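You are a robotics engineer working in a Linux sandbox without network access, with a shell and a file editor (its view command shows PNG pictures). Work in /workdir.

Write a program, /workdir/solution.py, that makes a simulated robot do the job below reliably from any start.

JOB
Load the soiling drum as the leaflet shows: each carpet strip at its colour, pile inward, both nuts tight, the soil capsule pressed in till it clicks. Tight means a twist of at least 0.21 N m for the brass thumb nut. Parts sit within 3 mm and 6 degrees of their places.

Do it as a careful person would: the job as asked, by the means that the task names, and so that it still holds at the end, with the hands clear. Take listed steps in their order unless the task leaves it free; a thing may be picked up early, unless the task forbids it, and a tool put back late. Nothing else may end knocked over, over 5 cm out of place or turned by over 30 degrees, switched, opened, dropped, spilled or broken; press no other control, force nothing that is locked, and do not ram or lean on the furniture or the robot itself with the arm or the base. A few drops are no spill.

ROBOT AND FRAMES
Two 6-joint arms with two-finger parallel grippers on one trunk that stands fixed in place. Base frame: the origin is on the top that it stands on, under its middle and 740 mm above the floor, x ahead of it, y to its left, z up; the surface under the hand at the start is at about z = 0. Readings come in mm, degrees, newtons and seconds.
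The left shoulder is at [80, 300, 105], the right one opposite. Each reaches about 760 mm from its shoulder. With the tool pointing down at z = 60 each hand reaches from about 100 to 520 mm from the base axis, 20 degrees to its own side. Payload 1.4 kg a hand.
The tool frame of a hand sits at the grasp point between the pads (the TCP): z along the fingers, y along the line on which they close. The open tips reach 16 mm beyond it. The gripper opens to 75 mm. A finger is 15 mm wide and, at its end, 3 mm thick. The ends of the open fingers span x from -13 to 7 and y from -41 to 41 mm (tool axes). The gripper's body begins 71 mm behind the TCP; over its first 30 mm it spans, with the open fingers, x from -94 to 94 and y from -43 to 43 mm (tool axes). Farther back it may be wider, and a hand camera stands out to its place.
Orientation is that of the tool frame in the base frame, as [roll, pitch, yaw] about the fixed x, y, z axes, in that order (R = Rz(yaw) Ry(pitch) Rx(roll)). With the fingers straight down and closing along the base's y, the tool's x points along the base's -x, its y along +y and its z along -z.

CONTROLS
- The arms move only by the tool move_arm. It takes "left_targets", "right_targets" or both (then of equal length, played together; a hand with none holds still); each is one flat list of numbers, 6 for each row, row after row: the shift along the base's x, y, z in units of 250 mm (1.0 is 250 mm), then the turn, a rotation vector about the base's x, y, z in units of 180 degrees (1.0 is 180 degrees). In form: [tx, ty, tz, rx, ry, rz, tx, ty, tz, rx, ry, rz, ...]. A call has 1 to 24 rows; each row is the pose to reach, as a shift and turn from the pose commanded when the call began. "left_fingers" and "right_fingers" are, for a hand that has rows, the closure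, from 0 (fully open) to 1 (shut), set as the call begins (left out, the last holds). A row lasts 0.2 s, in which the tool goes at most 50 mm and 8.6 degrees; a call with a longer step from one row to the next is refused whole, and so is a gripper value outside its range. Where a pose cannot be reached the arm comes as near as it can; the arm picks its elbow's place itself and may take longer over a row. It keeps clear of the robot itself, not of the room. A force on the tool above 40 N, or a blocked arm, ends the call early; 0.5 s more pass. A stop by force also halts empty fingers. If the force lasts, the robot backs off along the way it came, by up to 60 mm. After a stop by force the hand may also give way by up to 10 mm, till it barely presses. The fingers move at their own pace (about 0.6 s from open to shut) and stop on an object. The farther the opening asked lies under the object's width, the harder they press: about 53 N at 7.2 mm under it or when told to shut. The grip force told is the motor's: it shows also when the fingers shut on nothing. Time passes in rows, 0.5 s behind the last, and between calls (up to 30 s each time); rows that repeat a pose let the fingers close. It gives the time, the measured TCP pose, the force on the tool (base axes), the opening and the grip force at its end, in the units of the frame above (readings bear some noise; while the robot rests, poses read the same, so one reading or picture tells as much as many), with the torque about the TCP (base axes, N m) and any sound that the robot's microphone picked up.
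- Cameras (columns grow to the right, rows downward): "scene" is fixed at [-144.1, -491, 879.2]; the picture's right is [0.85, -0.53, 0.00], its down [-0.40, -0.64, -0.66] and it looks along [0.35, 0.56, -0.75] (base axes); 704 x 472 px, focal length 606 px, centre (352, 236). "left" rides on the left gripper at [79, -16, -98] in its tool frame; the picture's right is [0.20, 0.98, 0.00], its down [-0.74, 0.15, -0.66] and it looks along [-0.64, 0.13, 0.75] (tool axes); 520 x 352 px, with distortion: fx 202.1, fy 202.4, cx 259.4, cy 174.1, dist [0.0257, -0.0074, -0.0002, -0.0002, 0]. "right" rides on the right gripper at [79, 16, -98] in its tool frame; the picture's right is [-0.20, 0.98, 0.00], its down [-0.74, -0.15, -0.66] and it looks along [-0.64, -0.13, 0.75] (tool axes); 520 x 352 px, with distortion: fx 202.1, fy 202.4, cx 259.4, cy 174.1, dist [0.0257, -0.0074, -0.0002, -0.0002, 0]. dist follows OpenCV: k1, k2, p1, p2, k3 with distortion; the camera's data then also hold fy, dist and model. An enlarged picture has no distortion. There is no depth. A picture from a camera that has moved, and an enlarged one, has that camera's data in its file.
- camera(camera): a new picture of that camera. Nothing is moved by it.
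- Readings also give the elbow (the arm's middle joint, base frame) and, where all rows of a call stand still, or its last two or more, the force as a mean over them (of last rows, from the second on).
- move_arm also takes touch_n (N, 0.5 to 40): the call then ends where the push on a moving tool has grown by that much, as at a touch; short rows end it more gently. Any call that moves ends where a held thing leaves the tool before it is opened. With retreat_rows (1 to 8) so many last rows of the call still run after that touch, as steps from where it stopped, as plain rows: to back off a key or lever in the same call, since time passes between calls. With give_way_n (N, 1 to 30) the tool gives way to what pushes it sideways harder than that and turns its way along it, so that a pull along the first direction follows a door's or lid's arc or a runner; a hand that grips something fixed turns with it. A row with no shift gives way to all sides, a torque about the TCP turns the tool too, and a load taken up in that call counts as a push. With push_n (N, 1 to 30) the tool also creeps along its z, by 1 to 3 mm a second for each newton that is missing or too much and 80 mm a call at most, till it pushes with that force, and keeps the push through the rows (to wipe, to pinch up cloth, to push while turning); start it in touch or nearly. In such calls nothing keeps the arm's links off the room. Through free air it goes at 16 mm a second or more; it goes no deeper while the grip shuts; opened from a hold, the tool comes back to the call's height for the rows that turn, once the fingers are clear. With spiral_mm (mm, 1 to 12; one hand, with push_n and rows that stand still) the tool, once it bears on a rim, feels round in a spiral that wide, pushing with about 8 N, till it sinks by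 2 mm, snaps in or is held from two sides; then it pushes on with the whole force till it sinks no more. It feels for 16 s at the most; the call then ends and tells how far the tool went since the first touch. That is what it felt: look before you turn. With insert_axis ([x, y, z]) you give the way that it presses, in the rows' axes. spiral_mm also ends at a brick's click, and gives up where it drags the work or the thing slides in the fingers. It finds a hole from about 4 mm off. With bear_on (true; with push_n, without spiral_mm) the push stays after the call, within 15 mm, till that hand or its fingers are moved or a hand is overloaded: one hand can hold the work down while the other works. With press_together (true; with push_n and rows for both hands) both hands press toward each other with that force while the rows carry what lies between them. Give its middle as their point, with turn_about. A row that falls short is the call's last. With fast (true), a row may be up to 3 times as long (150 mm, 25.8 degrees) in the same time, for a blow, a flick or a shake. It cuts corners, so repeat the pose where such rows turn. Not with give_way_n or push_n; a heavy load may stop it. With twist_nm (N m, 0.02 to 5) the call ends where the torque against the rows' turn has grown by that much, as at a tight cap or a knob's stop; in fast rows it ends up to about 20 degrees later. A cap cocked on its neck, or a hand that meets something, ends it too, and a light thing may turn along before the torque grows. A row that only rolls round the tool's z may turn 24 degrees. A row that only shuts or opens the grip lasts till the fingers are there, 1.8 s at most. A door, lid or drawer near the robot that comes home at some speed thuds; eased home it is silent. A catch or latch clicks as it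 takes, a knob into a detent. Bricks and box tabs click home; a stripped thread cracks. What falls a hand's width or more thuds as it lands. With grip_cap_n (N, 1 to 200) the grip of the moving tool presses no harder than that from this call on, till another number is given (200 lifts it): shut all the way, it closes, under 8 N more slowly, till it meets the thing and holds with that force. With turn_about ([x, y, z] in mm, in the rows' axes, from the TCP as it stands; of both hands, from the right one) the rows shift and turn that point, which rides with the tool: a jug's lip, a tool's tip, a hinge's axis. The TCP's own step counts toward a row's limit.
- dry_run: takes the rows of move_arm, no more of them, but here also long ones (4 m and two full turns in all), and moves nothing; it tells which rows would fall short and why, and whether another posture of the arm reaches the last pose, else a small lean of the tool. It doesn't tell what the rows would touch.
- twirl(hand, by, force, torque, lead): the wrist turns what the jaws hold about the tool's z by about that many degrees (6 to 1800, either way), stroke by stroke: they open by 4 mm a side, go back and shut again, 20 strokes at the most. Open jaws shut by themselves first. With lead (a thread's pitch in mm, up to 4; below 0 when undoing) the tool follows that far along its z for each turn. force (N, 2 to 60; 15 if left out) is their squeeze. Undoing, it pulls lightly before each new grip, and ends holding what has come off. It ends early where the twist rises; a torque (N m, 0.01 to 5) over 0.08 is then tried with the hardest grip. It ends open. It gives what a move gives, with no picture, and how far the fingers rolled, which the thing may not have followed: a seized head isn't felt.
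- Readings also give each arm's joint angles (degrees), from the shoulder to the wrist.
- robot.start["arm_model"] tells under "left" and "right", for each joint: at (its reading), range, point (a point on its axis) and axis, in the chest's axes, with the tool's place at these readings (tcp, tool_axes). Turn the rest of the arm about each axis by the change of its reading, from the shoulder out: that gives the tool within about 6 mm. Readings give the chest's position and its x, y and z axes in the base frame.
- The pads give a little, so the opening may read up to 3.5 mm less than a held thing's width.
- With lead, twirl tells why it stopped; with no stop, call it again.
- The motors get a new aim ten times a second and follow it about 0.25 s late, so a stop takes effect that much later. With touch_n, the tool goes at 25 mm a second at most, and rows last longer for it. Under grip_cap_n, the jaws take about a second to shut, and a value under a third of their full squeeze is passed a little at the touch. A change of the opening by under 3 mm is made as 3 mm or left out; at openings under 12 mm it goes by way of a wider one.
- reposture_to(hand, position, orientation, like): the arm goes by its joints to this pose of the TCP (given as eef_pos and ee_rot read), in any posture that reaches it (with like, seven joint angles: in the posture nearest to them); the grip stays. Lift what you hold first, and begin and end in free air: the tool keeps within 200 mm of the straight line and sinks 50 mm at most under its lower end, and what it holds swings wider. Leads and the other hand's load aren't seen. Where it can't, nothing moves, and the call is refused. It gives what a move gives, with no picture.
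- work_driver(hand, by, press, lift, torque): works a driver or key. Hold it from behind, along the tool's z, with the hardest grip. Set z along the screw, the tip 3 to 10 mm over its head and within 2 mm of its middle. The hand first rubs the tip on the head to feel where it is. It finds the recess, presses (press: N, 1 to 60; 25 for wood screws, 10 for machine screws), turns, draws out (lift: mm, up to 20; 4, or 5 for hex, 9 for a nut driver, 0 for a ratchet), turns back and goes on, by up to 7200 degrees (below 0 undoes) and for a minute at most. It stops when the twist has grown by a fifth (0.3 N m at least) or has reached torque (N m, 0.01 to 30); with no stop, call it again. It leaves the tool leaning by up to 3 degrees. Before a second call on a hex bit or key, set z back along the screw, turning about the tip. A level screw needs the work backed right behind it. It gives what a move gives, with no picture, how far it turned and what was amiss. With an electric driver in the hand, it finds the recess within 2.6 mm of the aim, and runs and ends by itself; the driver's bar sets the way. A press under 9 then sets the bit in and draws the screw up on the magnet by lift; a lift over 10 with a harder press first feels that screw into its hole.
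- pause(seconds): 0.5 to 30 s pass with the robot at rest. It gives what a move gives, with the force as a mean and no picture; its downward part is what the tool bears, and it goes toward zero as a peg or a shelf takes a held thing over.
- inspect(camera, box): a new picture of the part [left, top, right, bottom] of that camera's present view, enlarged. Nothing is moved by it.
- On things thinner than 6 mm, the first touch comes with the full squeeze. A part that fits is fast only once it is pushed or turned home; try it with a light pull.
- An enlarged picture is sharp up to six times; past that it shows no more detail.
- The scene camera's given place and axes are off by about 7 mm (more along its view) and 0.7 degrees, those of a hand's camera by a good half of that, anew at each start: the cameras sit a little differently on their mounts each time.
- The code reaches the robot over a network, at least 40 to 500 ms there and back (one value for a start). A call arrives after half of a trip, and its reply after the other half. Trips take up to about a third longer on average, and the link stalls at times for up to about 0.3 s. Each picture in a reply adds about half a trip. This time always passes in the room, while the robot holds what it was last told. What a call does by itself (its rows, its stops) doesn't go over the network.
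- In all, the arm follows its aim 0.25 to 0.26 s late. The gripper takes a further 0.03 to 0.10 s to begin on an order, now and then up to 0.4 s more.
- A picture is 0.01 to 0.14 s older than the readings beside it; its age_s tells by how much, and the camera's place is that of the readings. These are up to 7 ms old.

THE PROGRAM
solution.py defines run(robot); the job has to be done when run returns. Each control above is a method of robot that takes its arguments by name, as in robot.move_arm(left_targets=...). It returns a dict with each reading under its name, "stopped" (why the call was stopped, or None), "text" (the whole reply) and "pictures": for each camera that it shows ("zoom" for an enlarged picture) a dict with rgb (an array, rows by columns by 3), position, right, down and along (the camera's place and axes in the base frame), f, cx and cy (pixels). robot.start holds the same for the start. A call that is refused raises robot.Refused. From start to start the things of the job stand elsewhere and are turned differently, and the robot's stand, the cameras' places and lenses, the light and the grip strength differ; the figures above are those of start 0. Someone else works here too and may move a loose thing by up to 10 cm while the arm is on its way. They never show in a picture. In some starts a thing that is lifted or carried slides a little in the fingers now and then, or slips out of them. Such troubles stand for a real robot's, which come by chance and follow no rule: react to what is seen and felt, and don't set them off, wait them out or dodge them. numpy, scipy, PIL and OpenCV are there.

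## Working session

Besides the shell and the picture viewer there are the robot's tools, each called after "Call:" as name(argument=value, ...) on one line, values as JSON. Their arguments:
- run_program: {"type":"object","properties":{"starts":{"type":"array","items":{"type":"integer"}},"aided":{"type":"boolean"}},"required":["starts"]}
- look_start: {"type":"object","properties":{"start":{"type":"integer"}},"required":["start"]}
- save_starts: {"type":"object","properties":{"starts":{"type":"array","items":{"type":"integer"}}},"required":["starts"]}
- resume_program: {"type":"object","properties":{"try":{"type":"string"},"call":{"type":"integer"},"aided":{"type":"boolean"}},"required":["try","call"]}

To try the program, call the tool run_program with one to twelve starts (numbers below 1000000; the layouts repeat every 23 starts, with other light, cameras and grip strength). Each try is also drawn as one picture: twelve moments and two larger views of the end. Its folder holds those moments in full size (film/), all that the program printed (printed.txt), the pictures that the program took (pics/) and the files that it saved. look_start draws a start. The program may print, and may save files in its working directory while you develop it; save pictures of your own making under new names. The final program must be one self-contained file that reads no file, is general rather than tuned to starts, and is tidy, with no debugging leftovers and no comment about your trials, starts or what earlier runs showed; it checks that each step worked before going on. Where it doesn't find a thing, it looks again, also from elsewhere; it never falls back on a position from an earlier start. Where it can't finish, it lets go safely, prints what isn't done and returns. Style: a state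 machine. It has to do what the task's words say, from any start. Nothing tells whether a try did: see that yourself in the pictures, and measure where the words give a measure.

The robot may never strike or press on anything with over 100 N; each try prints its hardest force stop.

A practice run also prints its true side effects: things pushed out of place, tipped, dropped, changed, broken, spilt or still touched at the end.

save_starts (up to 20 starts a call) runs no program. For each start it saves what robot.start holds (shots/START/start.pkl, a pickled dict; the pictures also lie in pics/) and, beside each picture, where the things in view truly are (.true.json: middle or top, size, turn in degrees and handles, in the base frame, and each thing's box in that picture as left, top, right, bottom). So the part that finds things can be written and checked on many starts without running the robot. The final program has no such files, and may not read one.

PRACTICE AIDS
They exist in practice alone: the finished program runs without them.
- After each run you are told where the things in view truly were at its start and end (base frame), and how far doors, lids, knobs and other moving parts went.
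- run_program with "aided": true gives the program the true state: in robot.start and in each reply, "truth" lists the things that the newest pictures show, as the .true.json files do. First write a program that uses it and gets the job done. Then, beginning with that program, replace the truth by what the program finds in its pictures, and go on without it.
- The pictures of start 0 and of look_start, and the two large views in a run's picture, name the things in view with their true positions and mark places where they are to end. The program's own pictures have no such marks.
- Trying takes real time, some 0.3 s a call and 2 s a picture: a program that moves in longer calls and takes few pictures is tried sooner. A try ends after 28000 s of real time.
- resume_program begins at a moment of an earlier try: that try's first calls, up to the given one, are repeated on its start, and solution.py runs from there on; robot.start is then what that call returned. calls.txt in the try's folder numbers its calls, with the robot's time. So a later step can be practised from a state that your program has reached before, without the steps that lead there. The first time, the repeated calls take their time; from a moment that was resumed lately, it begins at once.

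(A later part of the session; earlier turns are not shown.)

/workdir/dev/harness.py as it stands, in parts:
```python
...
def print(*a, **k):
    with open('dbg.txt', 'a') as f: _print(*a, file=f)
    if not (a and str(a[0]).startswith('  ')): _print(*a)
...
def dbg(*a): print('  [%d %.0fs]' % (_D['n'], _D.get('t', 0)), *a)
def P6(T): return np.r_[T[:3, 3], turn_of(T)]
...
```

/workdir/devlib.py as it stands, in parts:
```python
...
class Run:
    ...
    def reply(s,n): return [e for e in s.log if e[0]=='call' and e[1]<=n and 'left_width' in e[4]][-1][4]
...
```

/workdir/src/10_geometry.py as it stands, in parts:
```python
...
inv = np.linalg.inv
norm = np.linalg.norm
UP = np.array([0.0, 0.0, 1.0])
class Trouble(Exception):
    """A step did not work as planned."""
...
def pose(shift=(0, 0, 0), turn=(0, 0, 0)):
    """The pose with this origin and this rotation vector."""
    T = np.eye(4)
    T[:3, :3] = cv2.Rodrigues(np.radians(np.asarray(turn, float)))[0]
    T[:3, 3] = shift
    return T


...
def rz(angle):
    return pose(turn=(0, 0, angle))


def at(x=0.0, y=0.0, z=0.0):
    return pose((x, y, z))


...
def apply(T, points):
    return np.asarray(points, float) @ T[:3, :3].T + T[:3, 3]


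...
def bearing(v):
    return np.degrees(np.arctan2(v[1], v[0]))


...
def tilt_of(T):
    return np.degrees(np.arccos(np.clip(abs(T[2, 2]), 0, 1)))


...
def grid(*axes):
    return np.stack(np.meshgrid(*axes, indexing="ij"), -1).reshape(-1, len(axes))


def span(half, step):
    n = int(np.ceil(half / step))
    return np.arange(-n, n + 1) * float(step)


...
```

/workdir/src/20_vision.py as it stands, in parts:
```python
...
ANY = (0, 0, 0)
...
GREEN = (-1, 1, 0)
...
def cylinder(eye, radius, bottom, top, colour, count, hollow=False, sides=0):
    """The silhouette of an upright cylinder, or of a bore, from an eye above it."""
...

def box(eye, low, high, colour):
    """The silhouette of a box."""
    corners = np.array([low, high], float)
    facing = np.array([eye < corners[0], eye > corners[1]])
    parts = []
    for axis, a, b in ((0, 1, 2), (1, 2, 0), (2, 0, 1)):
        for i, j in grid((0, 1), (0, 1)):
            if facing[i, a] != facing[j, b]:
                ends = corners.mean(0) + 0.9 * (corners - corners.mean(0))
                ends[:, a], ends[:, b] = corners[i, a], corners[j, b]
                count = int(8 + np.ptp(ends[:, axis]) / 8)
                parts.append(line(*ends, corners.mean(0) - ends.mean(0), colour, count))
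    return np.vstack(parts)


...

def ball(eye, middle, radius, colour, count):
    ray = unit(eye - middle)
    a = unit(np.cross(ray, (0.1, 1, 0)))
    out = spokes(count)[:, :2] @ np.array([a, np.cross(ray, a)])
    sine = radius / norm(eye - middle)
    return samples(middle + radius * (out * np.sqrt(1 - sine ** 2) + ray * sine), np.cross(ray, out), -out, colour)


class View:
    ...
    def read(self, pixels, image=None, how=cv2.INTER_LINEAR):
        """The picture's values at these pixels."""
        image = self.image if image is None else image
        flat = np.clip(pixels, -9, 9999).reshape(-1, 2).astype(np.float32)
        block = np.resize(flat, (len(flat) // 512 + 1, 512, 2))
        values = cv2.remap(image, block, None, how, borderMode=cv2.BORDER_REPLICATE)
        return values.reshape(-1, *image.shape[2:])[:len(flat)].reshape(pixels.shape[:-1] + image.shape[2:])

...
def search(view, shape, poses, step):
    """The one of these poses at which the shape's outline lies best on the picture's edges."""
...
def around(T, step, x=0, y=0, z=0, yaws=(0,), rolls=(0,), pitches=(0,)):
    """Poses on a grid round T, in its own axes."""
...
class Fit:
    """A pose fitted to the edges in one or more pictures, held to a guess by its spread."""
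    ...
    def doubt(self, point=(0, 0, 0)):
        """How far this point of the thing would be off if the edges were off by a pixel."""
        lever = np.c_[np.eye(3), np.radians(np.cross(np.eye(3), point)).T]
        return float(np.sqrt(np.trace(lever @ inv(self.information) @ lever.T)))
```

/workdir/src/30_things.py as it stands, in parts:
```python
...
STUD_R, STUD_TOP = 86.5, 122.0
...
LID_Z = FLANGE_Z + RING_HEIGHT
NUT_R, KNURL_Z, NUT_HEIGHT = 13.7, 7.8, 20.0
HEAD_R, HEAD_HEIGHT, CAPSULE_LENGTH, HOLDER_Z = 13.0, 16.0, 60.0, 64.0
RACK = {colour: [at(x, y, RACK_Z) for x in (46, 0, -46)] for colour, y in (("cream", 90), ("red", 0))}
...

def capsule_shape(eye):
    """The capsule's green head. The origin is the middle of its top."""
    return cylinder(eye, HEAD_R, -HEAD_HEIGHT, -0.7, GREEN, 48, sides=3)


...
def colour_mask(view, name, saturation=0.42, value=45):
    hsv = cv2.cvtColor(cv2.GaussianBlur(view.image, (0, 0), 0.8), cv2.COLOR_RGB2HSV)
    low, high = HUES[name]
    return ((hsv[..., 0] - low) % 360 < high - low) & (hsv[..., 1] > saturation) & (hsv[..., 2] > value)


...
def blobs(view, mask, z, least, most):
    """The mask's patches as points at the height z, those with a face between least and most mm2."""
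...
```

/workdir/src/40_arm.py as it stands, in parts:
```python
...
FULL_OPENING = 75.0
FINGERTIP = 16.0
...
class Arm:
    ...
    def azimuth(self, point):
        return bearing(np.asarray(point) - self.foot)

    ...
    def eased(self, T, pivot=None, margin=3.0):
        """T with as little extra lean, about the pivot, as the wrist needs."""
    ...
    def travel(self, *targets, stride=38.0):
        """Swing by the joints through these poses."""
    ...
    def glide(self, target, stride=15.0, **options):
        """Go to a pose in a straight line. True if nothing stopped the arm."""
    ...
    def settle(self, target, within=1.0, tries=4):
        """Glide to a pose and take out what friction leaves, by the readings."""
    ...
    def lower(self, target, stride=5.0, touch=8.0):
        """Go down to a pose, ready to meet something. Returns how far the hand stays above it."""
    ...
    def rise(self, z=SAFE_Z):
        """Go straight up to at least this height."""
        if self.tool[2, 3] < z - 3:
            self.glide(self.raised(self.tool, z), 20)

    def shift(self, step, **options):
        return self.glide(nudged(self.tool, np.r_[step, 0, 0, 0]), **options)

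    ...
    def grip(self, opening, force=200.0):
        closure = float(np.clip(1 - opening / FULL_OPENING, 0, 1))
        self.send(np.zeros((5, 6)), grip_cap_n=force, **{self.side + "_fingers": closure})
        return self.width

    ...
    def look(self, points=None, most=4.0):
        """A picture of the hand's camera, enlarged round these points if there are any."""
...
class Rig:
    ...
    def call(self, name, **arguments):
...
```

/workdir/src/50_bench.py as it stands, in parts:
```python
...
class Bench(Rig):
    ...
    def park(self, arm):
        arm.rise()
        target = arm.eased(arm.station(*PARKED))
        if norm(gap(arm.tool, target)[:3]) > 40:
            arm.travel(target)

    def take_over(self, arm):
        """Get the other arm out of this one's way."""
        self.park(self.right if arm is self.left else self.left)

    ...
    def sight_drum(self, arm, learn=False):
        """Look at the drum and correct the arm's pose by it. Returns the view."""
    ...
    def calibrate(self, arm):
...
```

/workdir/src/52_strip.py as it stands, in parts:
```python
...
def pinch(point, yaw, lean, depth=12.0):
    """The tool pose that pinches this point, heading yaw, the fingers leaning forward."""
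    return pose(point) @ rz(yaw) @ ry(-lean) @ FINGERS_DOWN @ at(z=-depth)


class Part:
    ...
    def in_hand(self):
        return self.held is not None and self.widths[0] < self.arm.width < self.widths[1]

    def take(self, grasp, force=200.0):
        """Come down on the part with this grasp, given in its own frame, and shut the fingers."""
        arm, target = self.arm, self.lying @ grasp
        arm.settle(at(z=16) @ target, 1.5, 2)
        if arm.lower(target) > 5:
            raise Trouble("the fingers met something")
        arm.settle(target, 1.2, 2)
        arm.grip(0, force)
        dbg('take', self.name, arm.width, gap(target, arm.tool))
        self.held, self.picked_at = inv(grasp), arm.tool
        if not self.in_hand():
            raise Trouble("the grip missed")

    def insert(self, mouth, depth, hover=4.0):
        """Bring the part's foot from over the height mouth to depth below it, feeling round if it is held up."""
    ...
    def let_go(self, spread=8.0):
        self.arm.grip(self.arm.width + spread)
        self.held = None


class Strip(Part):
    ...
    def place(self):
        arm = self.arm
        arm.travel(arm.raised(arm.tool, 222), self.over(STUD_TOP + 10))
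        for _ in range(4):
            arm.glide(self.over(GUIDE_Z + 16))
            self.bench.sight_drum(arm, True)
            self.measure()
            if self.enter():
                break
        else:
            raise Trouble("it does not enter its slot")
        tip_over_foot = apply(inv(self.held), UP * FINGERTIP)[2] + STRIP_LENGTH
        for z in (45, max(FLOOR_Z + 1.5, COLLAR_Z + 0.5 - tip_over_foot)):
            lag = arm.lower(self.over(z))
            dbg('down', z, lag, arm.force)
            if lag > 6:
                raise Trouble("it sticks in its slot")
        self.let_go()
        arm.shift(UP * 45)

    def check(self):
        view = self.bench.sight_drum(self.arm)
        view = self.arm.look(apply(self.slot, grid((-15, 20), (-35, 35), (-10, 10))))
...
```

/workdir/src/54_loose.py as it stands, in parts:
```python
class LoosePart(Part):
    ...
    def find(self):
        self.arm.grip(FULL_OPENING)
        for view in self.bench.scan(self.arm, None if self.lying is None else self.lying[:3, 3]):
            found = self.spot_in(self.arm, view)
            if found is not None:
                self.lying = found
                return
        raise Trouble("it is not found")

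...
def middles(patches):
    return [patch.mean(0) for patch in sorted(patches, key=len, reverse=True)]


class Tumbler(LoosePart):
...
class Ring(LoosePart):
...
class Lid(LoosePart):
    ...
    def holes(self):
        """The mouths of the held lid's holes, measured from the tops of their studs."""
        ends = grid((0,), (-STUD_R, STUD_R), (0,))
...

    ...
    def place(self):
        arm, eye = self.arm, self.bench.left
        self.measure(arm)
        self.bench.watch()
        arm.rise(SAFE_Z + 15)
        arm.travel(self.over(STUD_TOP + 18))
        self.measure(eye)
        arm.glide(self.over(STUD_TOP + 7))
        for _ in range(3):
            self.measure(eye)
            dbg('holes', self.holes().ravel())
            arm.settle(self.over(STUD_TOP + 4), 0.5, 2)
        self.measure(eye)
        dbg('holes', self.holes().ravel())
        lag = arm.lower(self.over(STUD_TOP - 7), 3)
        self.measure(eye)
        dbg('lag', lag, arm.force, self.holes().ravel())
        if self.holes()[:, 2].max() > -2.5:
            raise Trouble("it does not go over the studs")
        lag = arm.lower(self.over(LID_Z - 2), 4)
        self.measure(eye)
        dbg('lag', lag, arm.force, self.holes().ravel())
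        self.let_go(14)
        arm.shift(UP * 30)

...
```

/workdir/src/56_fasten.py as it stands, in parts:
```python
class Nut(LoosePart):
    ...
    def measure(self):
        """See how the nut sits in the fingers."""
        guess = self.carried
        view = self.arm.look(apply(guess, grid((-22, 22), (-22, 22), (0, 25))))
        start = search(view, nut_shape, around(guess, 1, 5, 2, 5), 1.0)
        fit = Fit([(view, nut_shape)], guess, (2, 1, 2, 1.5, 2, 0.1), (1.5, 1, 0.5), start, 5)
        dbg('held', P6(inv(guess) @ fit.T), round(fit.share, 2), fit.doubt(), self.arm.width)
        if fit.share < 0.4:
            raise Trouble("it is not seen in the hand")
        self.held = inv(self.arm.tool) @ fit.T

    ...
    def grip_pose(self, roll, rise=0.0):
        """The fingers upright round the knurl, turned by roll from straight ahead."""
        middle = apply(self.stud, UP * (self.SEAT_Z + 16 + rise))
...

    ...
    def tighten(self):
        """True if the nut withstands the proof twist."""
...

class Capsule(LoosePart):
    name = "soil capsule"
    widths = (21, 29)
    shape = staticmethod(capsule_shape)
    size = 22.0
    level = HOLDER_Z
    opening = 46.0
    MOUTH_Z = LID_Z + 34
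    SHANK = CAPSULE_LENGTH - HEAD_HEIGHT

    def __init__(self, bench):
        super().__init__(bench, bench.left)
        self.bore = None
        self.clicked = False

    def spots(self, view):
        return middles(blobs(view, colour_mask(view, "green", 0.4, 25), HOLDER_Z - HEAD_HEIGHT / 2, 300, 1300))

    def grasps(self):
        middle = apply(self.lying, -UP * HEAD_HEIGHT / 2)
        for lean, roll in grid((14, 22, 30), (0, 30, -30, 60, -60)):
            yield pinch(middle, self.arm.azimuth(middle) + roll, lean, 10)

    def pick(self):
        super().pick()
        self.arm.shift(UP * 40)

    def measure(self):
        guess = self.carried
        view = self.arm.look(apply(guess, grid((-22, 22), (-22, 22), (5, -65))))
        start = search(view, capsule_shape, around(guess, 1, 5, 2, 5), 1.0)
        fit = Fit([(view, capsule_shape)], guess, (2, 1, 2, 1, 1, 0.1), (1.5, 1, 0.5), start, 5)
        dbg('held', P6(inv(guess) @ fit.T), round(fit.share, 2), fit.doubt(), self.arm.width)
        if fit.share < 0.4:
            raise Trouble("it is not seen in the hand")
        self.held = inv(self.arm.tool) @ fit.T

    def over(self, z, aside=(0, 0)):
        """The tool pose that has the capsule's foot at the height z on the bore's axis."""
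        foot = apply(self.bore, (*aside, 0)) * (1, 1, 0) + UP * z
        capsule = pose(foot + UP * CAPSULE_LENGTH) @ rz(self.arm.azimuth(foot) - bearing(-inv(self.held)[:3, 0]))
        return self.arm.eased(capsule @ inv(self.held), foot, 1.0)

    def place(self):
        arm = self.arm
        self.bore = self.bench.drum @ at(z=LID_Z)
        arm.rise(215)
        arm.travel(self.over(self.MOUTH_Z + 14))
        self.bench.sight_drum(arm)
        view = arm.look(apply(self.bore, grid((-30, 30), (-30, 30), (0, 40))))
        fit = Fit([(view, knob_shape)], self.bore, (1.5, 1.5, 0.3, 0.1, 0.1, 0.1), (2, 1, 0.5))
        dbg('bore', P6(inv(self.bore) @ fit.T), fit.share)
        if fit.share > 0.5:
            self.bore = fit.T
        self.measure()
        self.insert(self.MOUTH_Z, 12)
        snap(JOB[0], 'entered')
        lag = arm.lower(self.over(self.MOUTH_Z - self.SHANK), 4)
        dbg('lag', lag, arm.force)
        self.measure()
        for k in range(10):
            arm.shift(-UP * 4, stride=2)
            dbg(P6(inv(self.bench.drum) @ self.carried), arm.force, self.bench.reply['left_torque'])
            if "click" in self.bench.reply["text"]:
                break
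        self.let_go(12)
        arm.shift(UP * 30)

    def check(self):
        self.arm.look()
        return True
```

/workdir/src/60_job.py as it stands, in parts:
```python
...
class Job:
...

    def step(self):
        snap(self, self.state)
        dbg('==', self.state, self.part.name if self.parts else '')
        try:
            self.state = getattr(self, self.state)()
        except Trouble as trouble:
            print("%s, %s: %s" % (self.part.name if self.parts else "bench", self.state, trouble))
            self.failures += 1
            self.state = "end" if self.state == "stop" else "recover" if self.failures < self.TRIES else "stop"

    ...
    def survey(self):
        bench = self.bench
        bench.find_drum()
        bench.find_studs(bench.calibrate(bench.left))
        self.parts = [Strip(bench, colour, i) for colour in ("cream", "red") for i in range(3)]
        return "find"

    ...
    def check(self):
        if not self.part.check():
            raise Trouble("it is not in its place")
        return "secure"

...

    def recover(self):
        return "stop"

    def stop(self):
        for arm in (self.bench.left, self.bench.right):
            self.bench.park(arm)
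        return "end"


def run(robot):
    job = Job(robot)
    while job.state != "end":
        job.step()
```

View /workdir/v/a.png

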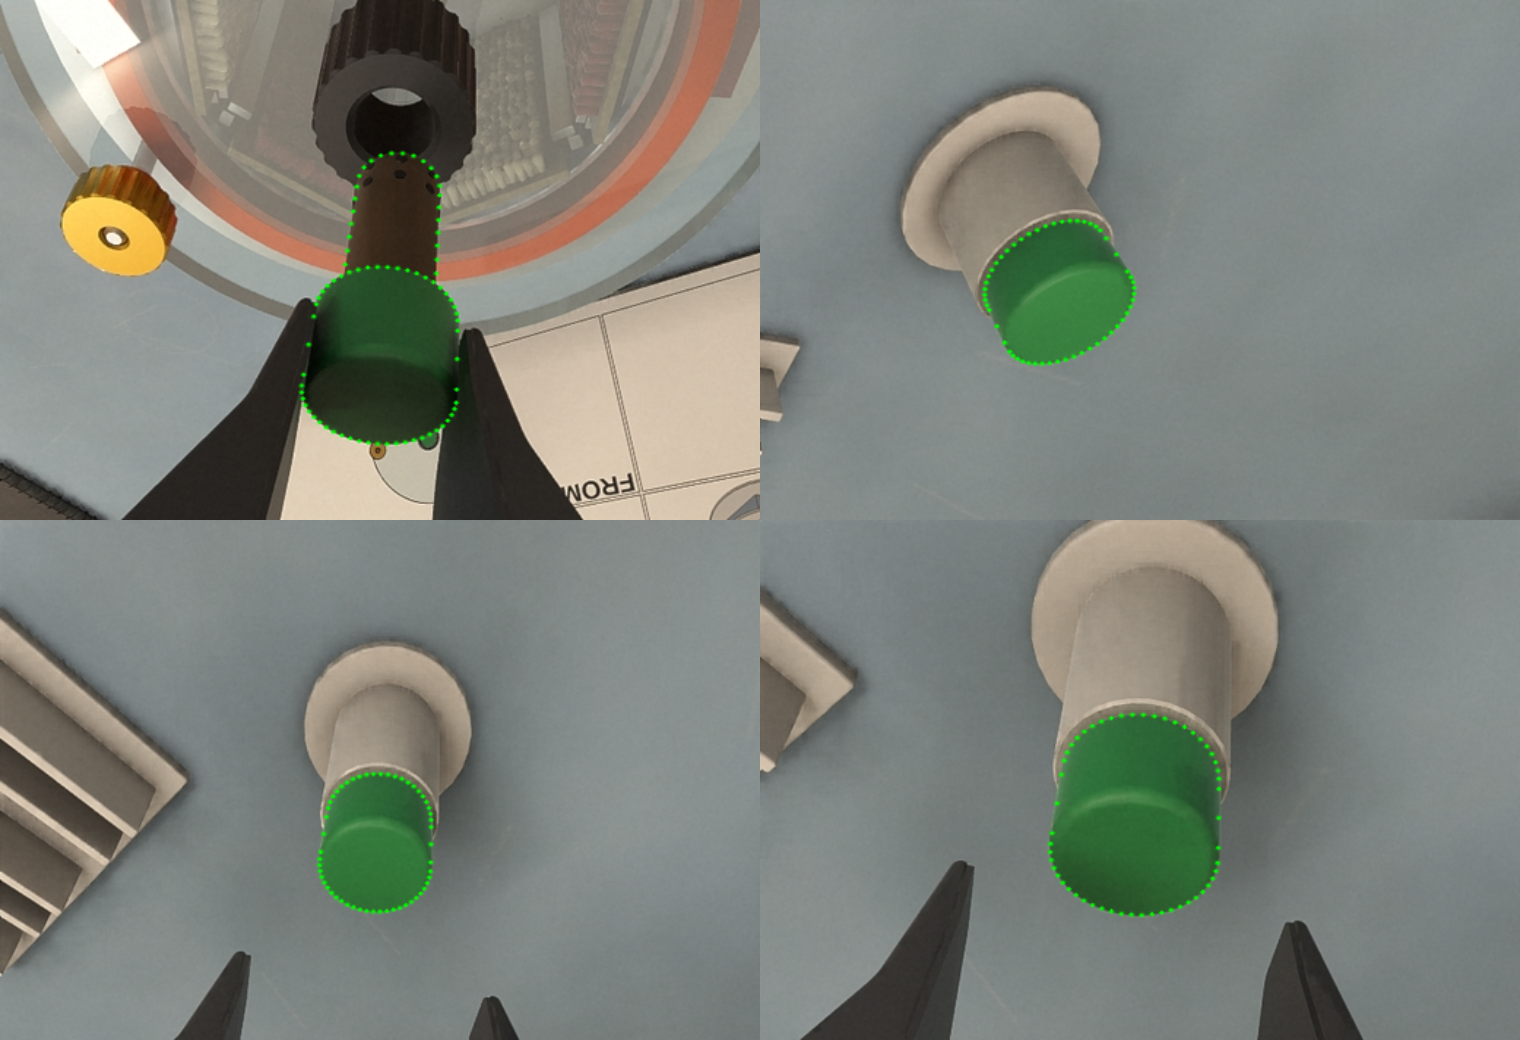

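```bash
cd /workdir && cat > dev/edit.py <<'E'
def sub(f,a,b):
    f='/workdir/src/'+f; s=open(f).read(); assert s.count(a)==1,(f,s.count(a),a); open(f,'w').write(s.replace(a,b))
def between(f,a,b,new):
    """replace from the start of a up to (not including) b"""
    f='/workdir/src/'+f; s=open(f).read(); assert s.count(a)==1,(f,s.count(a),a)
    i=s.index(a); j=len(s) if b is None else s.index(b,i+1); open(f,'w').write(s[:i]+new+s[j:])
E
python3 - <<'E'
import sys; sys.path.insert(0,'dev')
from edit import *
sub('30_things.py','HEAD_R, HEAD_HEIGHT, CAPSULE_LENGTH, HOLDER_Z = 13.0, 16.0, 60.0, 64.0','HEAD_R, HEAD_HEIGHT, SHANK_R, CAPSULE_LENGTH, HOLDER_Z = 13.15, 20.0, 8.9, 60.0, 64.0')
between('30_things.py','def capsule_shape','\n\n# ----','''def head_shape(eye):
    """The capsule's green head. The origin is the middle of its top."""
    return cylinder(eye, HEAD_R, 1.4 - HEAD_HEIGHT, -0.8, GREEN, 48, sides=3)


def capsule_shape(eye):
    shank = cylinder(eye, SHANK_R, 1.5 - CAPSULE_LENGTH, -HEAD_HEIGHT, ANY, 24, sides=10)
    return np.vstack([head_shape(eye), shank[shank[:, 2] < -32]])
''')
between('20_vision.py','def box(','def ball(','')
between('56_fasten.py','class Capsule',None,'''class Capsule(LoosePart):
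    name = "soil capsule"
    widths = (21, 29)
    shape = staticmethod(head_shape)
    size = 22.0
    level = HOLDER_Z
    opening = 46.0
    MOUTH_Z = LID_Z + 34
    HOME_Z = MOUTH_Z + HEAD_HEIGHT
    MOST_FORCE = 33.0

    def __init__(self, bench):
        super().__init__(bench, bench.left)
        self.bore = None

    def spots(self, view):
        return middles(blobs(view, colour_mask(view, "green", 0.4, 25), HOLDER_Z - HEAD_HEIGHT / 2, 300, 1300))

    def grasps(self):
        middle = apply(self.lying, -UP * HEAD_HEIGHT / 2)
        for lean, roll in grid((14, 22, 30), (0, 30, -30, 60, -60)):
            yield pinch(middle, self.arm.azimuth(middle) + roll, lean, 10)

    def pick(self):
        super().pick()
        self.arm.shift(UP * 40)

    def measure(self):
        """See how the capsule sits in the fingers."""
        guess = self.carried
        view = self.arm.look(apply(guess, grid((-25, 25), (-25, 25), (8, -68))))
        start = search(view, capsule_shape, self.slid(6, 12), 1.0)
        fit = Fit([(view, capsule_shape)], guess, (2, 2, 2, 3, 3, 0.1), (1.5, 1, 0.5), start, 5)
        dbg('held', P6(inv(guess) @ fit.T), round(fit.share, 2), fit.doubt(), self.arm.width)
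        if fit.share < 0.4:
            raise Trouble("it is not seen in the hand")
        self.held = inv(self.arm.tool) @ fit.T

    def over(self, z, aside=(0, 0)):
        """The tool pose that has the capsule's foot at the height z on the bore's axis."""
        foot = apply(self.bore, (*aside, z))
        capsule = pose(foot + UP * CAPSULE_LENGTH) @ rz(self.arm.azimuth(foot) - bearing(-inv(self.held)[:3, 0]))
        return self.arm.eased(capsule @ inv(self.held), foot, 1.0)

    def sight_bore(self):
        self.bench.sight_drum(self.arm)
        lid = self.bench.drum @ at(z=LID_Z)
        view = self.arm.look(apply(lid, grid((-30, 30), (-30, 30), (0, 40))))
        fit = Fit([(view, knob_shape)], lid, (1.5, 1.5, 0.05, 0.1, 0.1, 0.1), (2, 1, 0.5))
        dbg('bore', P6(inv(lid) @ fit.T), fit.share)
        self.bore = (fit.T if fit.share > 0.4 else lid) @ at(z=-LID_Z)

    def place(self):
        arm = self.arm
        self.bore = self.bench.drum
        arm.rise(215)
        arm.travel(self.over(self.MOUTH_Z + 18))
        self.sight_bore()
        self.measure()
        if not self.insert(self.MOUTH_Z, 13):
            raise Trouble("it does not enter the bore")
        arm.lower(self.over(self.MOUTH_Z - 21), 3, 6)
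        dbg('in', P6(inv(self.bore) @ self.carried), arm.force)
        self.let_go(16)
        arm.shift(UP * 30)

    def height(self):
        """The height of the capsule's top, if it stands in the bore."""
        guess = self.bore @ at(z=self.HOME_Z + 14)
        view = self.arm.look(apply(guess, grid((-25, 25), (-25, 25), (-40, 22))))
        start = search(view, head_shape, around(guess, 1, 1, 1, 18), 1.0)
        fit = Fit([(view, head_shape)], guess, (0.4, 0.4, 20, 3, 3, 0.1), (1.5, 1, 0.5), start, 5)
        off = inv(self.bore) @ fit.T
        dbg('capsule', P6(off), round(fit.share, 2))
        return off[2, 3] if fit.share > 0.5 and norm(off[:2, 3]) < 3 else None

    def tips_at(self, z):
        """The tool pose that has the fingertips at the height z on the bore's axis."""
        point = apply(self.bore, UP * z)
        return self.arm.eased(pinch(point, self.arm.azimuth(point), 0, FINGERTIP), point, 2.0)

    def check(self):
        arm = self.arm
        self.bore = self.bench.drum if self.bore is None else self.bore
        arm.rise(200)
        arm.travel(self.tips_at(self.HOME_Z + 42))
        arm.grip(self.opening)
        self.bench.sight_drum(arm)
        self.top = self.height()
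        return self.top is not None

    def secure(self):
        """Press on the head with the shut fingers till it clicks."""
        arm = self.arm
        arm.grip(0, 20.0)
        arm.settle(self.tips_at(self.top + 5), 1.0, 3)
        arm.glide(self.tips_at(self.top - 10), 4)
        pushed = 0
        while not self.bench.reply.get("heard") and arm.force[2] < self.MOST_FORCE and pushed < 70:
            if not arm.shift(-UP * 5, stride=2.5):
                break
            pushed += 5
            dbg(apply(inv(self.bore) @ arm.tool, UP * FINGERTIP), arm.force, tilt_of(arm.tool))
        arm.shift(UP * (pushed + 45))
        arm.grip(self.opening)
        self.bench.sight_drum(arm)
        top = self.height()
        if top is None or top > self.HOME_Z + 3:
            raise Trouble("it is not pressed home")
''')
sub('52_strip.py','''    def take(self''','''    def slid(self, reach, turn):
        """Poses that the part may have after sliding between the pads."""
        pads = self.arm.tool @ at(z=10)
        return around(pads, 1.5, reach, 1.5, reach, pitches=span(turn, 2)) @ inv(pads) @ self.carried

    def take(self''')
sub('56_fasten.py','''        start = search(view, nut_shape, around(guess, 1, 5, 2, 5), 1.0)
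        fit = Fit([(view, nut_shape)], guess, (2, 1, 2, 1.5, 2, 0.1)''','''        start = search(view, nut_shape, self.slid(6, 8), 1.0)
        fit = Fit([(view, nut_shape)], guess, (2, 2, 2, 3, 3, 0.1)''')
between('54_loose.py','''        for _ in range(3):
            self.measure(eye)''','''        self.let_go(14)''','''        for _ in range(4):
            arm.settle(self.over(STUD_TOP + 4), 0.5, 2)
            self.measure(eye)
            dbg('holes', self.holes().ravel())
            if norm(self.holes()[:, :2], axis=1).max() < 0.8:
                break
        arm.lower(self.over(STUD_TOP - 7), 3)
        for *aside, turn in ((2, 0, 0), (-2, 0, 0), (0, 2, 0), (0, -2, 0), (0, 0, 2), (0, 0, -2), (0, 0, 0)):
            self.measure(eye)
            dbg('lag', arm.force, self.holes().ravel())
            if self.holes()[:, 2].max() < -2.5:
                break
            arm.glide(self.over(STUD_TOP - 6, aside, turn))
        else:
            raise Trouble("it does not go over the studs")
        lag = arm.lower(self.over(LID_Z - 2), 4)
        self.measure(eye)
        dbg('lag', lag, arm.force, self.holes().ravel())
''')
sub('54_loose.py','''        self.arm.grip(FULL_OPENING)
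        for view''','''        self.arm.grip(FULL_OPENING)
        self.level = type(self).level
        for view''')
sub('60_job.py','''        self.parts = [Strip(bench, colour, i) for colour in ("cream", "red") for i in range(3)]
''','''        bench.take_over(bench.right)
        bench.calibrate(bench.right)
        self.parts = [Strip(bench, colour, i) for colour in ("cream", "red") for i in range(3)]
        self.parts += [Tumbler(bench, bench.right), Ring(bench, bench.left), Lid(bench, bench.right),
                       Nut(bench, 1), Nut(bench, -1), Capsule(bench)]
''')
sub('60_job.py','''        if not self.part.check():
            raise Trouble("it is not in its place")
        return "secure"''','''        if self.part.check():
            return "secure"
        self.note("it is not in its place")
        return "find" if self.failures < self.TRIES else "stop"''')
sub('60_job.py','''            print("%s, %s: %s" % (self.part.name if self.parts else "bench", self.state, trouble))
            self.failures += 1
''','''            self.note(trouble)
''')
sub('60_job.py','''    def step(self):''','''    def note(self, trouble):
        print("%s, %s: %s" % (self.part.name if self.parts else "bench", self.state, trouble))
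        self.failures += 1

    def step(self):''')
between('60_job.py','    def recover','def run','''    def recover(self):
        """Get clear, and go on from where the part now is."""
        if self.parts is None:
            return "wake"
        part, arm = self.part, self.part.arm
        self.bench.call("pause", seconds=0.5)
        if part.in_hand():
            arm.shift(UP * 30)
            return "place"
        if arm.width > 3:
            part.let_go()
        part.held = None
        arm.shift(UP * 30)
        return "find" if part.picked_at is None else "check"

    def stop(self):
        for arm in (self.bench.left, self.bench.right):
            self.bench.park(arm)
        if self.parts:
            print("Not done:", ", ".join(part.name for part in self.parts))
        return "end"


''')
E
cat > dev/all.py <<'E'
def main(job):
    while job.state != "end":
        if job.state=='find' and isinstance(job.part,Capsule) and not hasattr(job,'re'):
            job.re=1; n=Nut(job.bench,1)
            try:
                dbg('RECHECK', n.check()); n.arm.settle(n.grip_pose(-30), 2, 2); dbg(n.tighten()); n.arm.grip(46); n.arm.shift(UP*30)
            except Trouble as t: dbg(t)
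        job.step()
E
python3 build.py all
```

```text
(no output)
```

Call:
run_program(starts=[3,7,11,18])

```text
start 3: the program ran to its end; ended at 464 s after 298 calls; force stops 0; side effects: none; picture: runs/025_start3/film.png
truly, at the start (base frame, mm): cream carpet strip middle [312.0, 285.0, 48.0], turned -90.0 degrees; red carpet strip middle [312.0, 375.0, 48.0], turned -90.0 degrees; cream carpet strip middle [358.0, 285.0, 48.0], turned -90.0 degrees; red carpet strip middle [358.0, 375.0, 48.0], turned -90.0 degrees; cream carpet strip middle [404.0, 285.0, 48.0], turned -90.0 degrees; red carpet strip middle [404.0, 375.0, 48.0], turned -90.0 degrees; studded tumbler middle [190.0, -215.0, 19.0], turned -87.0 degrees; orange seal ring middle [408.0, 562.0, 8.0], turned -112.0 degrees; clear drum lid middle [369.0, -165.0, 17.0], turned -92.0 degrees; brass thumb nut middle [117.0, -29.0, 10.0], turned -75.0 degrees; brass thumb nut middle [168.0, -89.0, 10.0], turned -63.0 degrees; leaflet middle [558.0, 179.0, 133.0], turned -83.0 degrees; notebook middle [575.0, -370.0, 7.0], turned -86.0 degrees; soiling drum middle [295.0, 110.0, 61.0], turned -90.0 degrees
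truly, at the end (base frame, mm): cream carpet strip middle [269.0, 66.0, 49.0], turned 150.0 degrees; red carpet strip middle [244.0, 111.0, 49.0], turned 90.0 degrees; cream carpet strip middle [269.0, 154.0, 49.0], turned 29.0 degrees; red carpet strip middle [321.0, 66.0, 49.0], turned -150.0 degrees; cream carpet strip middle [346.0, 109.0, 49.0], turned -89.0 degrees; red carpet strip middle [320.0, 154.0, 49.0], turned -30.0 degrees; studded tumbler middle [294.0, 109.0, 25.0], turned -134.0 degrees; orange seal ring middle [408.0, 562.0, 8.0], turned -112.0 degrees; clear drum lid middle [369.0, -165.0, 17.0], turned -92.0 degrees; brass thumb nut middle [117.0, -29.0, 10.0], turned -75.0 degrees; brass thumb nut middle [168.0, -89.0, 10.0], turned -63.0 degrees; soil capsule middle [240.0, 440.0, 34.0], turned -90.0 degrees; soiling drum middle [295.0, 110.0, 61.0], turned -90.0 degrees; leaflet middle [558.0, 179.0, 133.0], turned -83.0 degrees; notebook middle [575.0, -370.0, 7.0], turned -86.0 degrees
tumbler, check: it is not in its place
tumbler, find: it is not found
tumbler, check: it is not in its place
tumbler, find: it is not found
tumbler, check: it is not in its place
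Not done: tumbler, seal ring, lid, thumb nut 1, thumb nut 2, soil capsule
real 741 s cpu 14 s calls 298 robot 464 s

start 7: the program ran to its end; ended at 524 s after 374 calls; force stops 0; side effects: so lid is still touched; picture: runs/025_start7/film.png
truly, at the start (base frame, mm): cream carpet strip middle [312.0, 285.0, 48.0], turned -90.0 degrees; red carpet strip middle [312.0, 375.0, 48.0], turned -90.0 degrees; cream carpet strip middle [358.0, 285.0, 48.0], turned -90.0 degrees; red carpet strip middle [358.0, 375.0, 48.0], turned -90.0 degrees; cream carpet strip middle [404.0, 285.0, 48.0], turned -90.0 degrees; red carpet strip middle [404.0, 375.0, 48.0], turned -90.0 degrees; studded tumbler middle [208.0, -232.0, 19.0], turned -100.0 degrees; orange seal ring middle [371.0, 531.0, 8.0], turned -96.0 degrees; clear drum lid middle [366.0, -153.0, 17.0], turned -89.0 degrees; brass thumb nut middle [156.0, -22.0, 10.0], turned -83.0 degrees; brass thumb nut middle [114.0, -83.0, 10.0], turned -89.0 degrees; leaflet middle [554.0, 201.0, 133.0], turned -83.0 degrees; notebook middle [575.0, -370.0, 7.0], turned -86.0 degrees; soiling drum middle [295.0, 110.0, 61.0], turned -90.0 degrees
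truly, at the end (base frame, mm): cream carpet strip middle [269.0, 66.0, 49.0], turned 151.0 degrees; red carpet strip middle [244.0, 110.0, 49.0], turned 90.0 degrees; cream carpet strip middle [269.0, 154.0, 49.0], turned 30.0 degrees; red carpet strip middle [321.0, 66.0, 49.0], turned -150.0 degrees; cream carpet strip middle [346.0, 111.0, 49.0], turned -90.0 degrees; red carpet strip middle [320.0, 155.0, 49.0], turned -30.0 degrees; studded tumbler middle [292.0, 108.0, 25.0], turned -15.0 degrees; orange seal ring middle [294.0, 111.0, 86.0], turned 127.0 degrees; clear drum lid middle [253.0, -359.0, 189.0], turned -143.0 degrees; brass thumb nut middle [156.0, -22.0, 10.0], turned -83.0 degrees; brass thumb nut middle [114.0, -83.0, 10.0], turned -89.0 degrees; soil capsule middle [240.0, 440.0, 34.0], turned -90.0 degrees; soiling drum middle [295.0, 110.0, 61.0], turned -90.0 degrees; leaflet middle [554.0, 201.0, 133.0], turned -83.0 degrees; notebook middle [575.0, -370.0, 7.0], turned -86.0 degrees
tumbler, check: it is not in its place
tumbler, find: it is not found
lid, place: it is not seen in the hand
lid, place: it is not seen in the hand
lid, place: it is not seen in the hand
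lid, place: it is not seen in the hand
lid, place: it is not seen in the hand
Not done: lid, thumb nut 1, thumb nut 2, soil capsule
real 945 s cpu 20 s calls 374 robot 524 s

start 11: the program ran to its end; ended at 578 s after 394 calls; force stops 0; side effects: none; picture: runs/025_start11/film.png
truly, at the start (base frame, mm): cream carpet strip middle [312.0, 285.0, 48.0], turned -90.0 degrees; red carpet strip middle [312.0, 375.0, 48.0], turned -90.0 degrees; cream carpet strip middle [358.0, 285.0, 48.0], turned -90.0 degrees; red carpet strip middle [358.0, 375.0, 48.0], turned -90.0 degrees; cream carpet strip middle [404.0, 285.0, 48.0], turned -90.0 degrees; red carpet strip middle [404.0, 375.0, 48.0], turned -90.0 degrees; studded tumbler middle [213.0, -250.0, 19.0], turned -82.0 degrees; orange seal ring middle [301.0, 572.0, 8.0], turned -69.0 degrees; clear drum lid middle [365.0, -140.0, 17.0], turned -90.0 degrees; brass thumb nut middle [168.0, -65.0, 10.0], turned -77.0 degrees; brass thumb nut middle [109.0, -127.0, 10.0], turned -85.0 degrees; soil capsule middle [240.0, 440.0, 34.0], turned -90.0 degrees; leaflet middle [566.0, 196.0, 133.0], turned -89.0 degrees; notebook middle [575.0, -370.0, 7.0], turned -86.0 degrees; soiling drum middle [295.0, 110.0, 61.0], turned -90.0 degrees
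truly, at the end (base frame, mm): cream carpet strip middle [269.0, 66.0, 49.0], turned 150.0 degrees; red carpet strip middle [244.0, 111.0, 49.0], turned 90.0 degrees; cream carpet strip middle [269.0, 154.0, 49.0], turned 30.0 degrees; red carpet strip middle [321.0, 66.0, 49.0], turned -150.0 degrees; cream carpet strip middle [346.0, 110.0, 49.0], turned -90.0 degrees; red carpet strip middle [320.0, 154.0, 49.0], turned -30.0 degrees; studded tumbler middle [297.0, 110.0, 25.0], turned -135.0 degrees; orange seal ring middle [294.0, 111.0, 86.0], turned -153.0 degrees; clear drum lid middle [295.0, 109.0, 111.0], turned -90.0 degrees; brass thumb nut middle [168.0, -65.0, 10.0], turned -77.0 degrees; brass thumb nut middle [295.0, 197.0, 118.0], turned -52.0 degrees; soil capsule middle [240.0, 440.0, 34.0], turned -90.0 degrees; soiling drum middle [295.0, 110.0, 61.0], turned -90.0 degrees; leaflet middle [566.0, 196.0, 133.0], turned -89.0 degrees; notebook middle [575.0, -370.0, 7.0], turned -86.0 degrees
tumbler, check: it is not in its place
tumbler, find: it is not found
thumb nut 1, check: a pose is out of the left arm's reach
thumb nut 1, check: a pose is out of the left arm's reach
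thumb nut 1, recover: a line is out of the left arm's reach
thumb nut 1, recover: a line is out of the left arm's reach
thumb nut 1, recover: a line is out of the left arm's reach
Not done: thumb nut 1, thumb nut 2, soil capsule
real 981 s cpu 18 s calls 394 robot 578 s

start 18: the program ran to its end; ended at 373 s after 230 calls; force stops 0; side effects: none; picture: runs/025_start18/film.png
truly, at the start (base frame, mm): cream carpet strip middle [312.0, 285.0, 48.0], turned -90.0 degrees; red carpet strip middle [312.0, 375.0, 48.0], turned -90.0 degrees; cream carpet strip middle [358.0, 285.0, 48.0], turned -90.0 degrees; red carpet strip middle [358.0, 375.0, 48.0], turned -90.0 degrees; cream carpet strip middle [404.0, 285.0, 48.0], turned -90.0 degrees; red carpet strip middle [404.0, 375.0, 48.0], turned -90.0 degrees; studded tumbler middle [112.0, -163.0, 19.0], turned -83.0 degrees; orange seal ring middle [380.0, 523.0, 8.0], turned -96.0 degrees; clear drum lid middle [374.0, -133.0, 17.0], turned -89.0 degrees; brass thumb nut middle [93.0, 34.0, 10.0], turned -75.0 degrees; brass thumb nut middle [203.0, -28.0, 10.0], turned -123.0 degrees; soil capsule middle [240.0, 440.0, 34.0], turned -90.0 degrees; notebook middle [575.0, -370.0, 7.0], turned -86.0 degrees; soiling drum middle [295.0, 110.0, 61.0], turned -90.0 degrees; leaflet middle [588.0, 110.0, 133.0], turned -90.0 degrees
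truly, at the end (base frame, mm): cream carpet strip middle [269.0, 66.0, 49.0], turned 150.0 degrees; red carpet strip middle [244.0, 110.0, 49.0], turned 90.0 degrees; cream carpet strip middle [270.0, 154.0, 49.0], turned 30.0 degrees; red carpet strip middle [321.0, 66.0, 49.0], turned -150.0 degrees; cream carpet strip middle [346.0, 109.0, 49.0], turned -90.0 degrees; red carpet strip middle [321.0, 154.0, 49.0], turned -30.0 degrees; studded tumbler middle [112.0, -163.0, 19.0], turned -83.0 degrees; orange seal ring middle [380.0, 523.0, 8.0], turned -96.0 degrees; clear drum lid middle [374.0, -133.0, 17.0], turned -89.0 degrees; brass thumb nut middle [93.0, 34.0, 10.0], turned -75.0 degrees; brass thumb nut middle [203.0, -28.0, 10.0], turned -123.0 degrees; soil capsule middle [240.0, 440.0, 34.0], turned -90.0 degrees; soiling drum middle [295.0, 110.0, 61.0], turned -90.0 degrees; notebook middle [575.0, -370.0, 7.0], turned -86.0 degrees; leaflet middle [588.0, 110.0, 133.0], turned -90.0 degrees
tumbler, pick: a place is out of the right arm's reach
tumbler, pick: a place is out of the right arm's reach
tumbler, pick: a place is out of the right arm's reach
tumbler, recover: a line is out of the right arm's reach
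tumbler, recover: a line is out of the right arm's reach
Not done: tumbler, seal ring, lid, thumb nut 1, thumb nut 2, soil capsule
real 563 s cpu 12 s calls 230 robot 373 s
```

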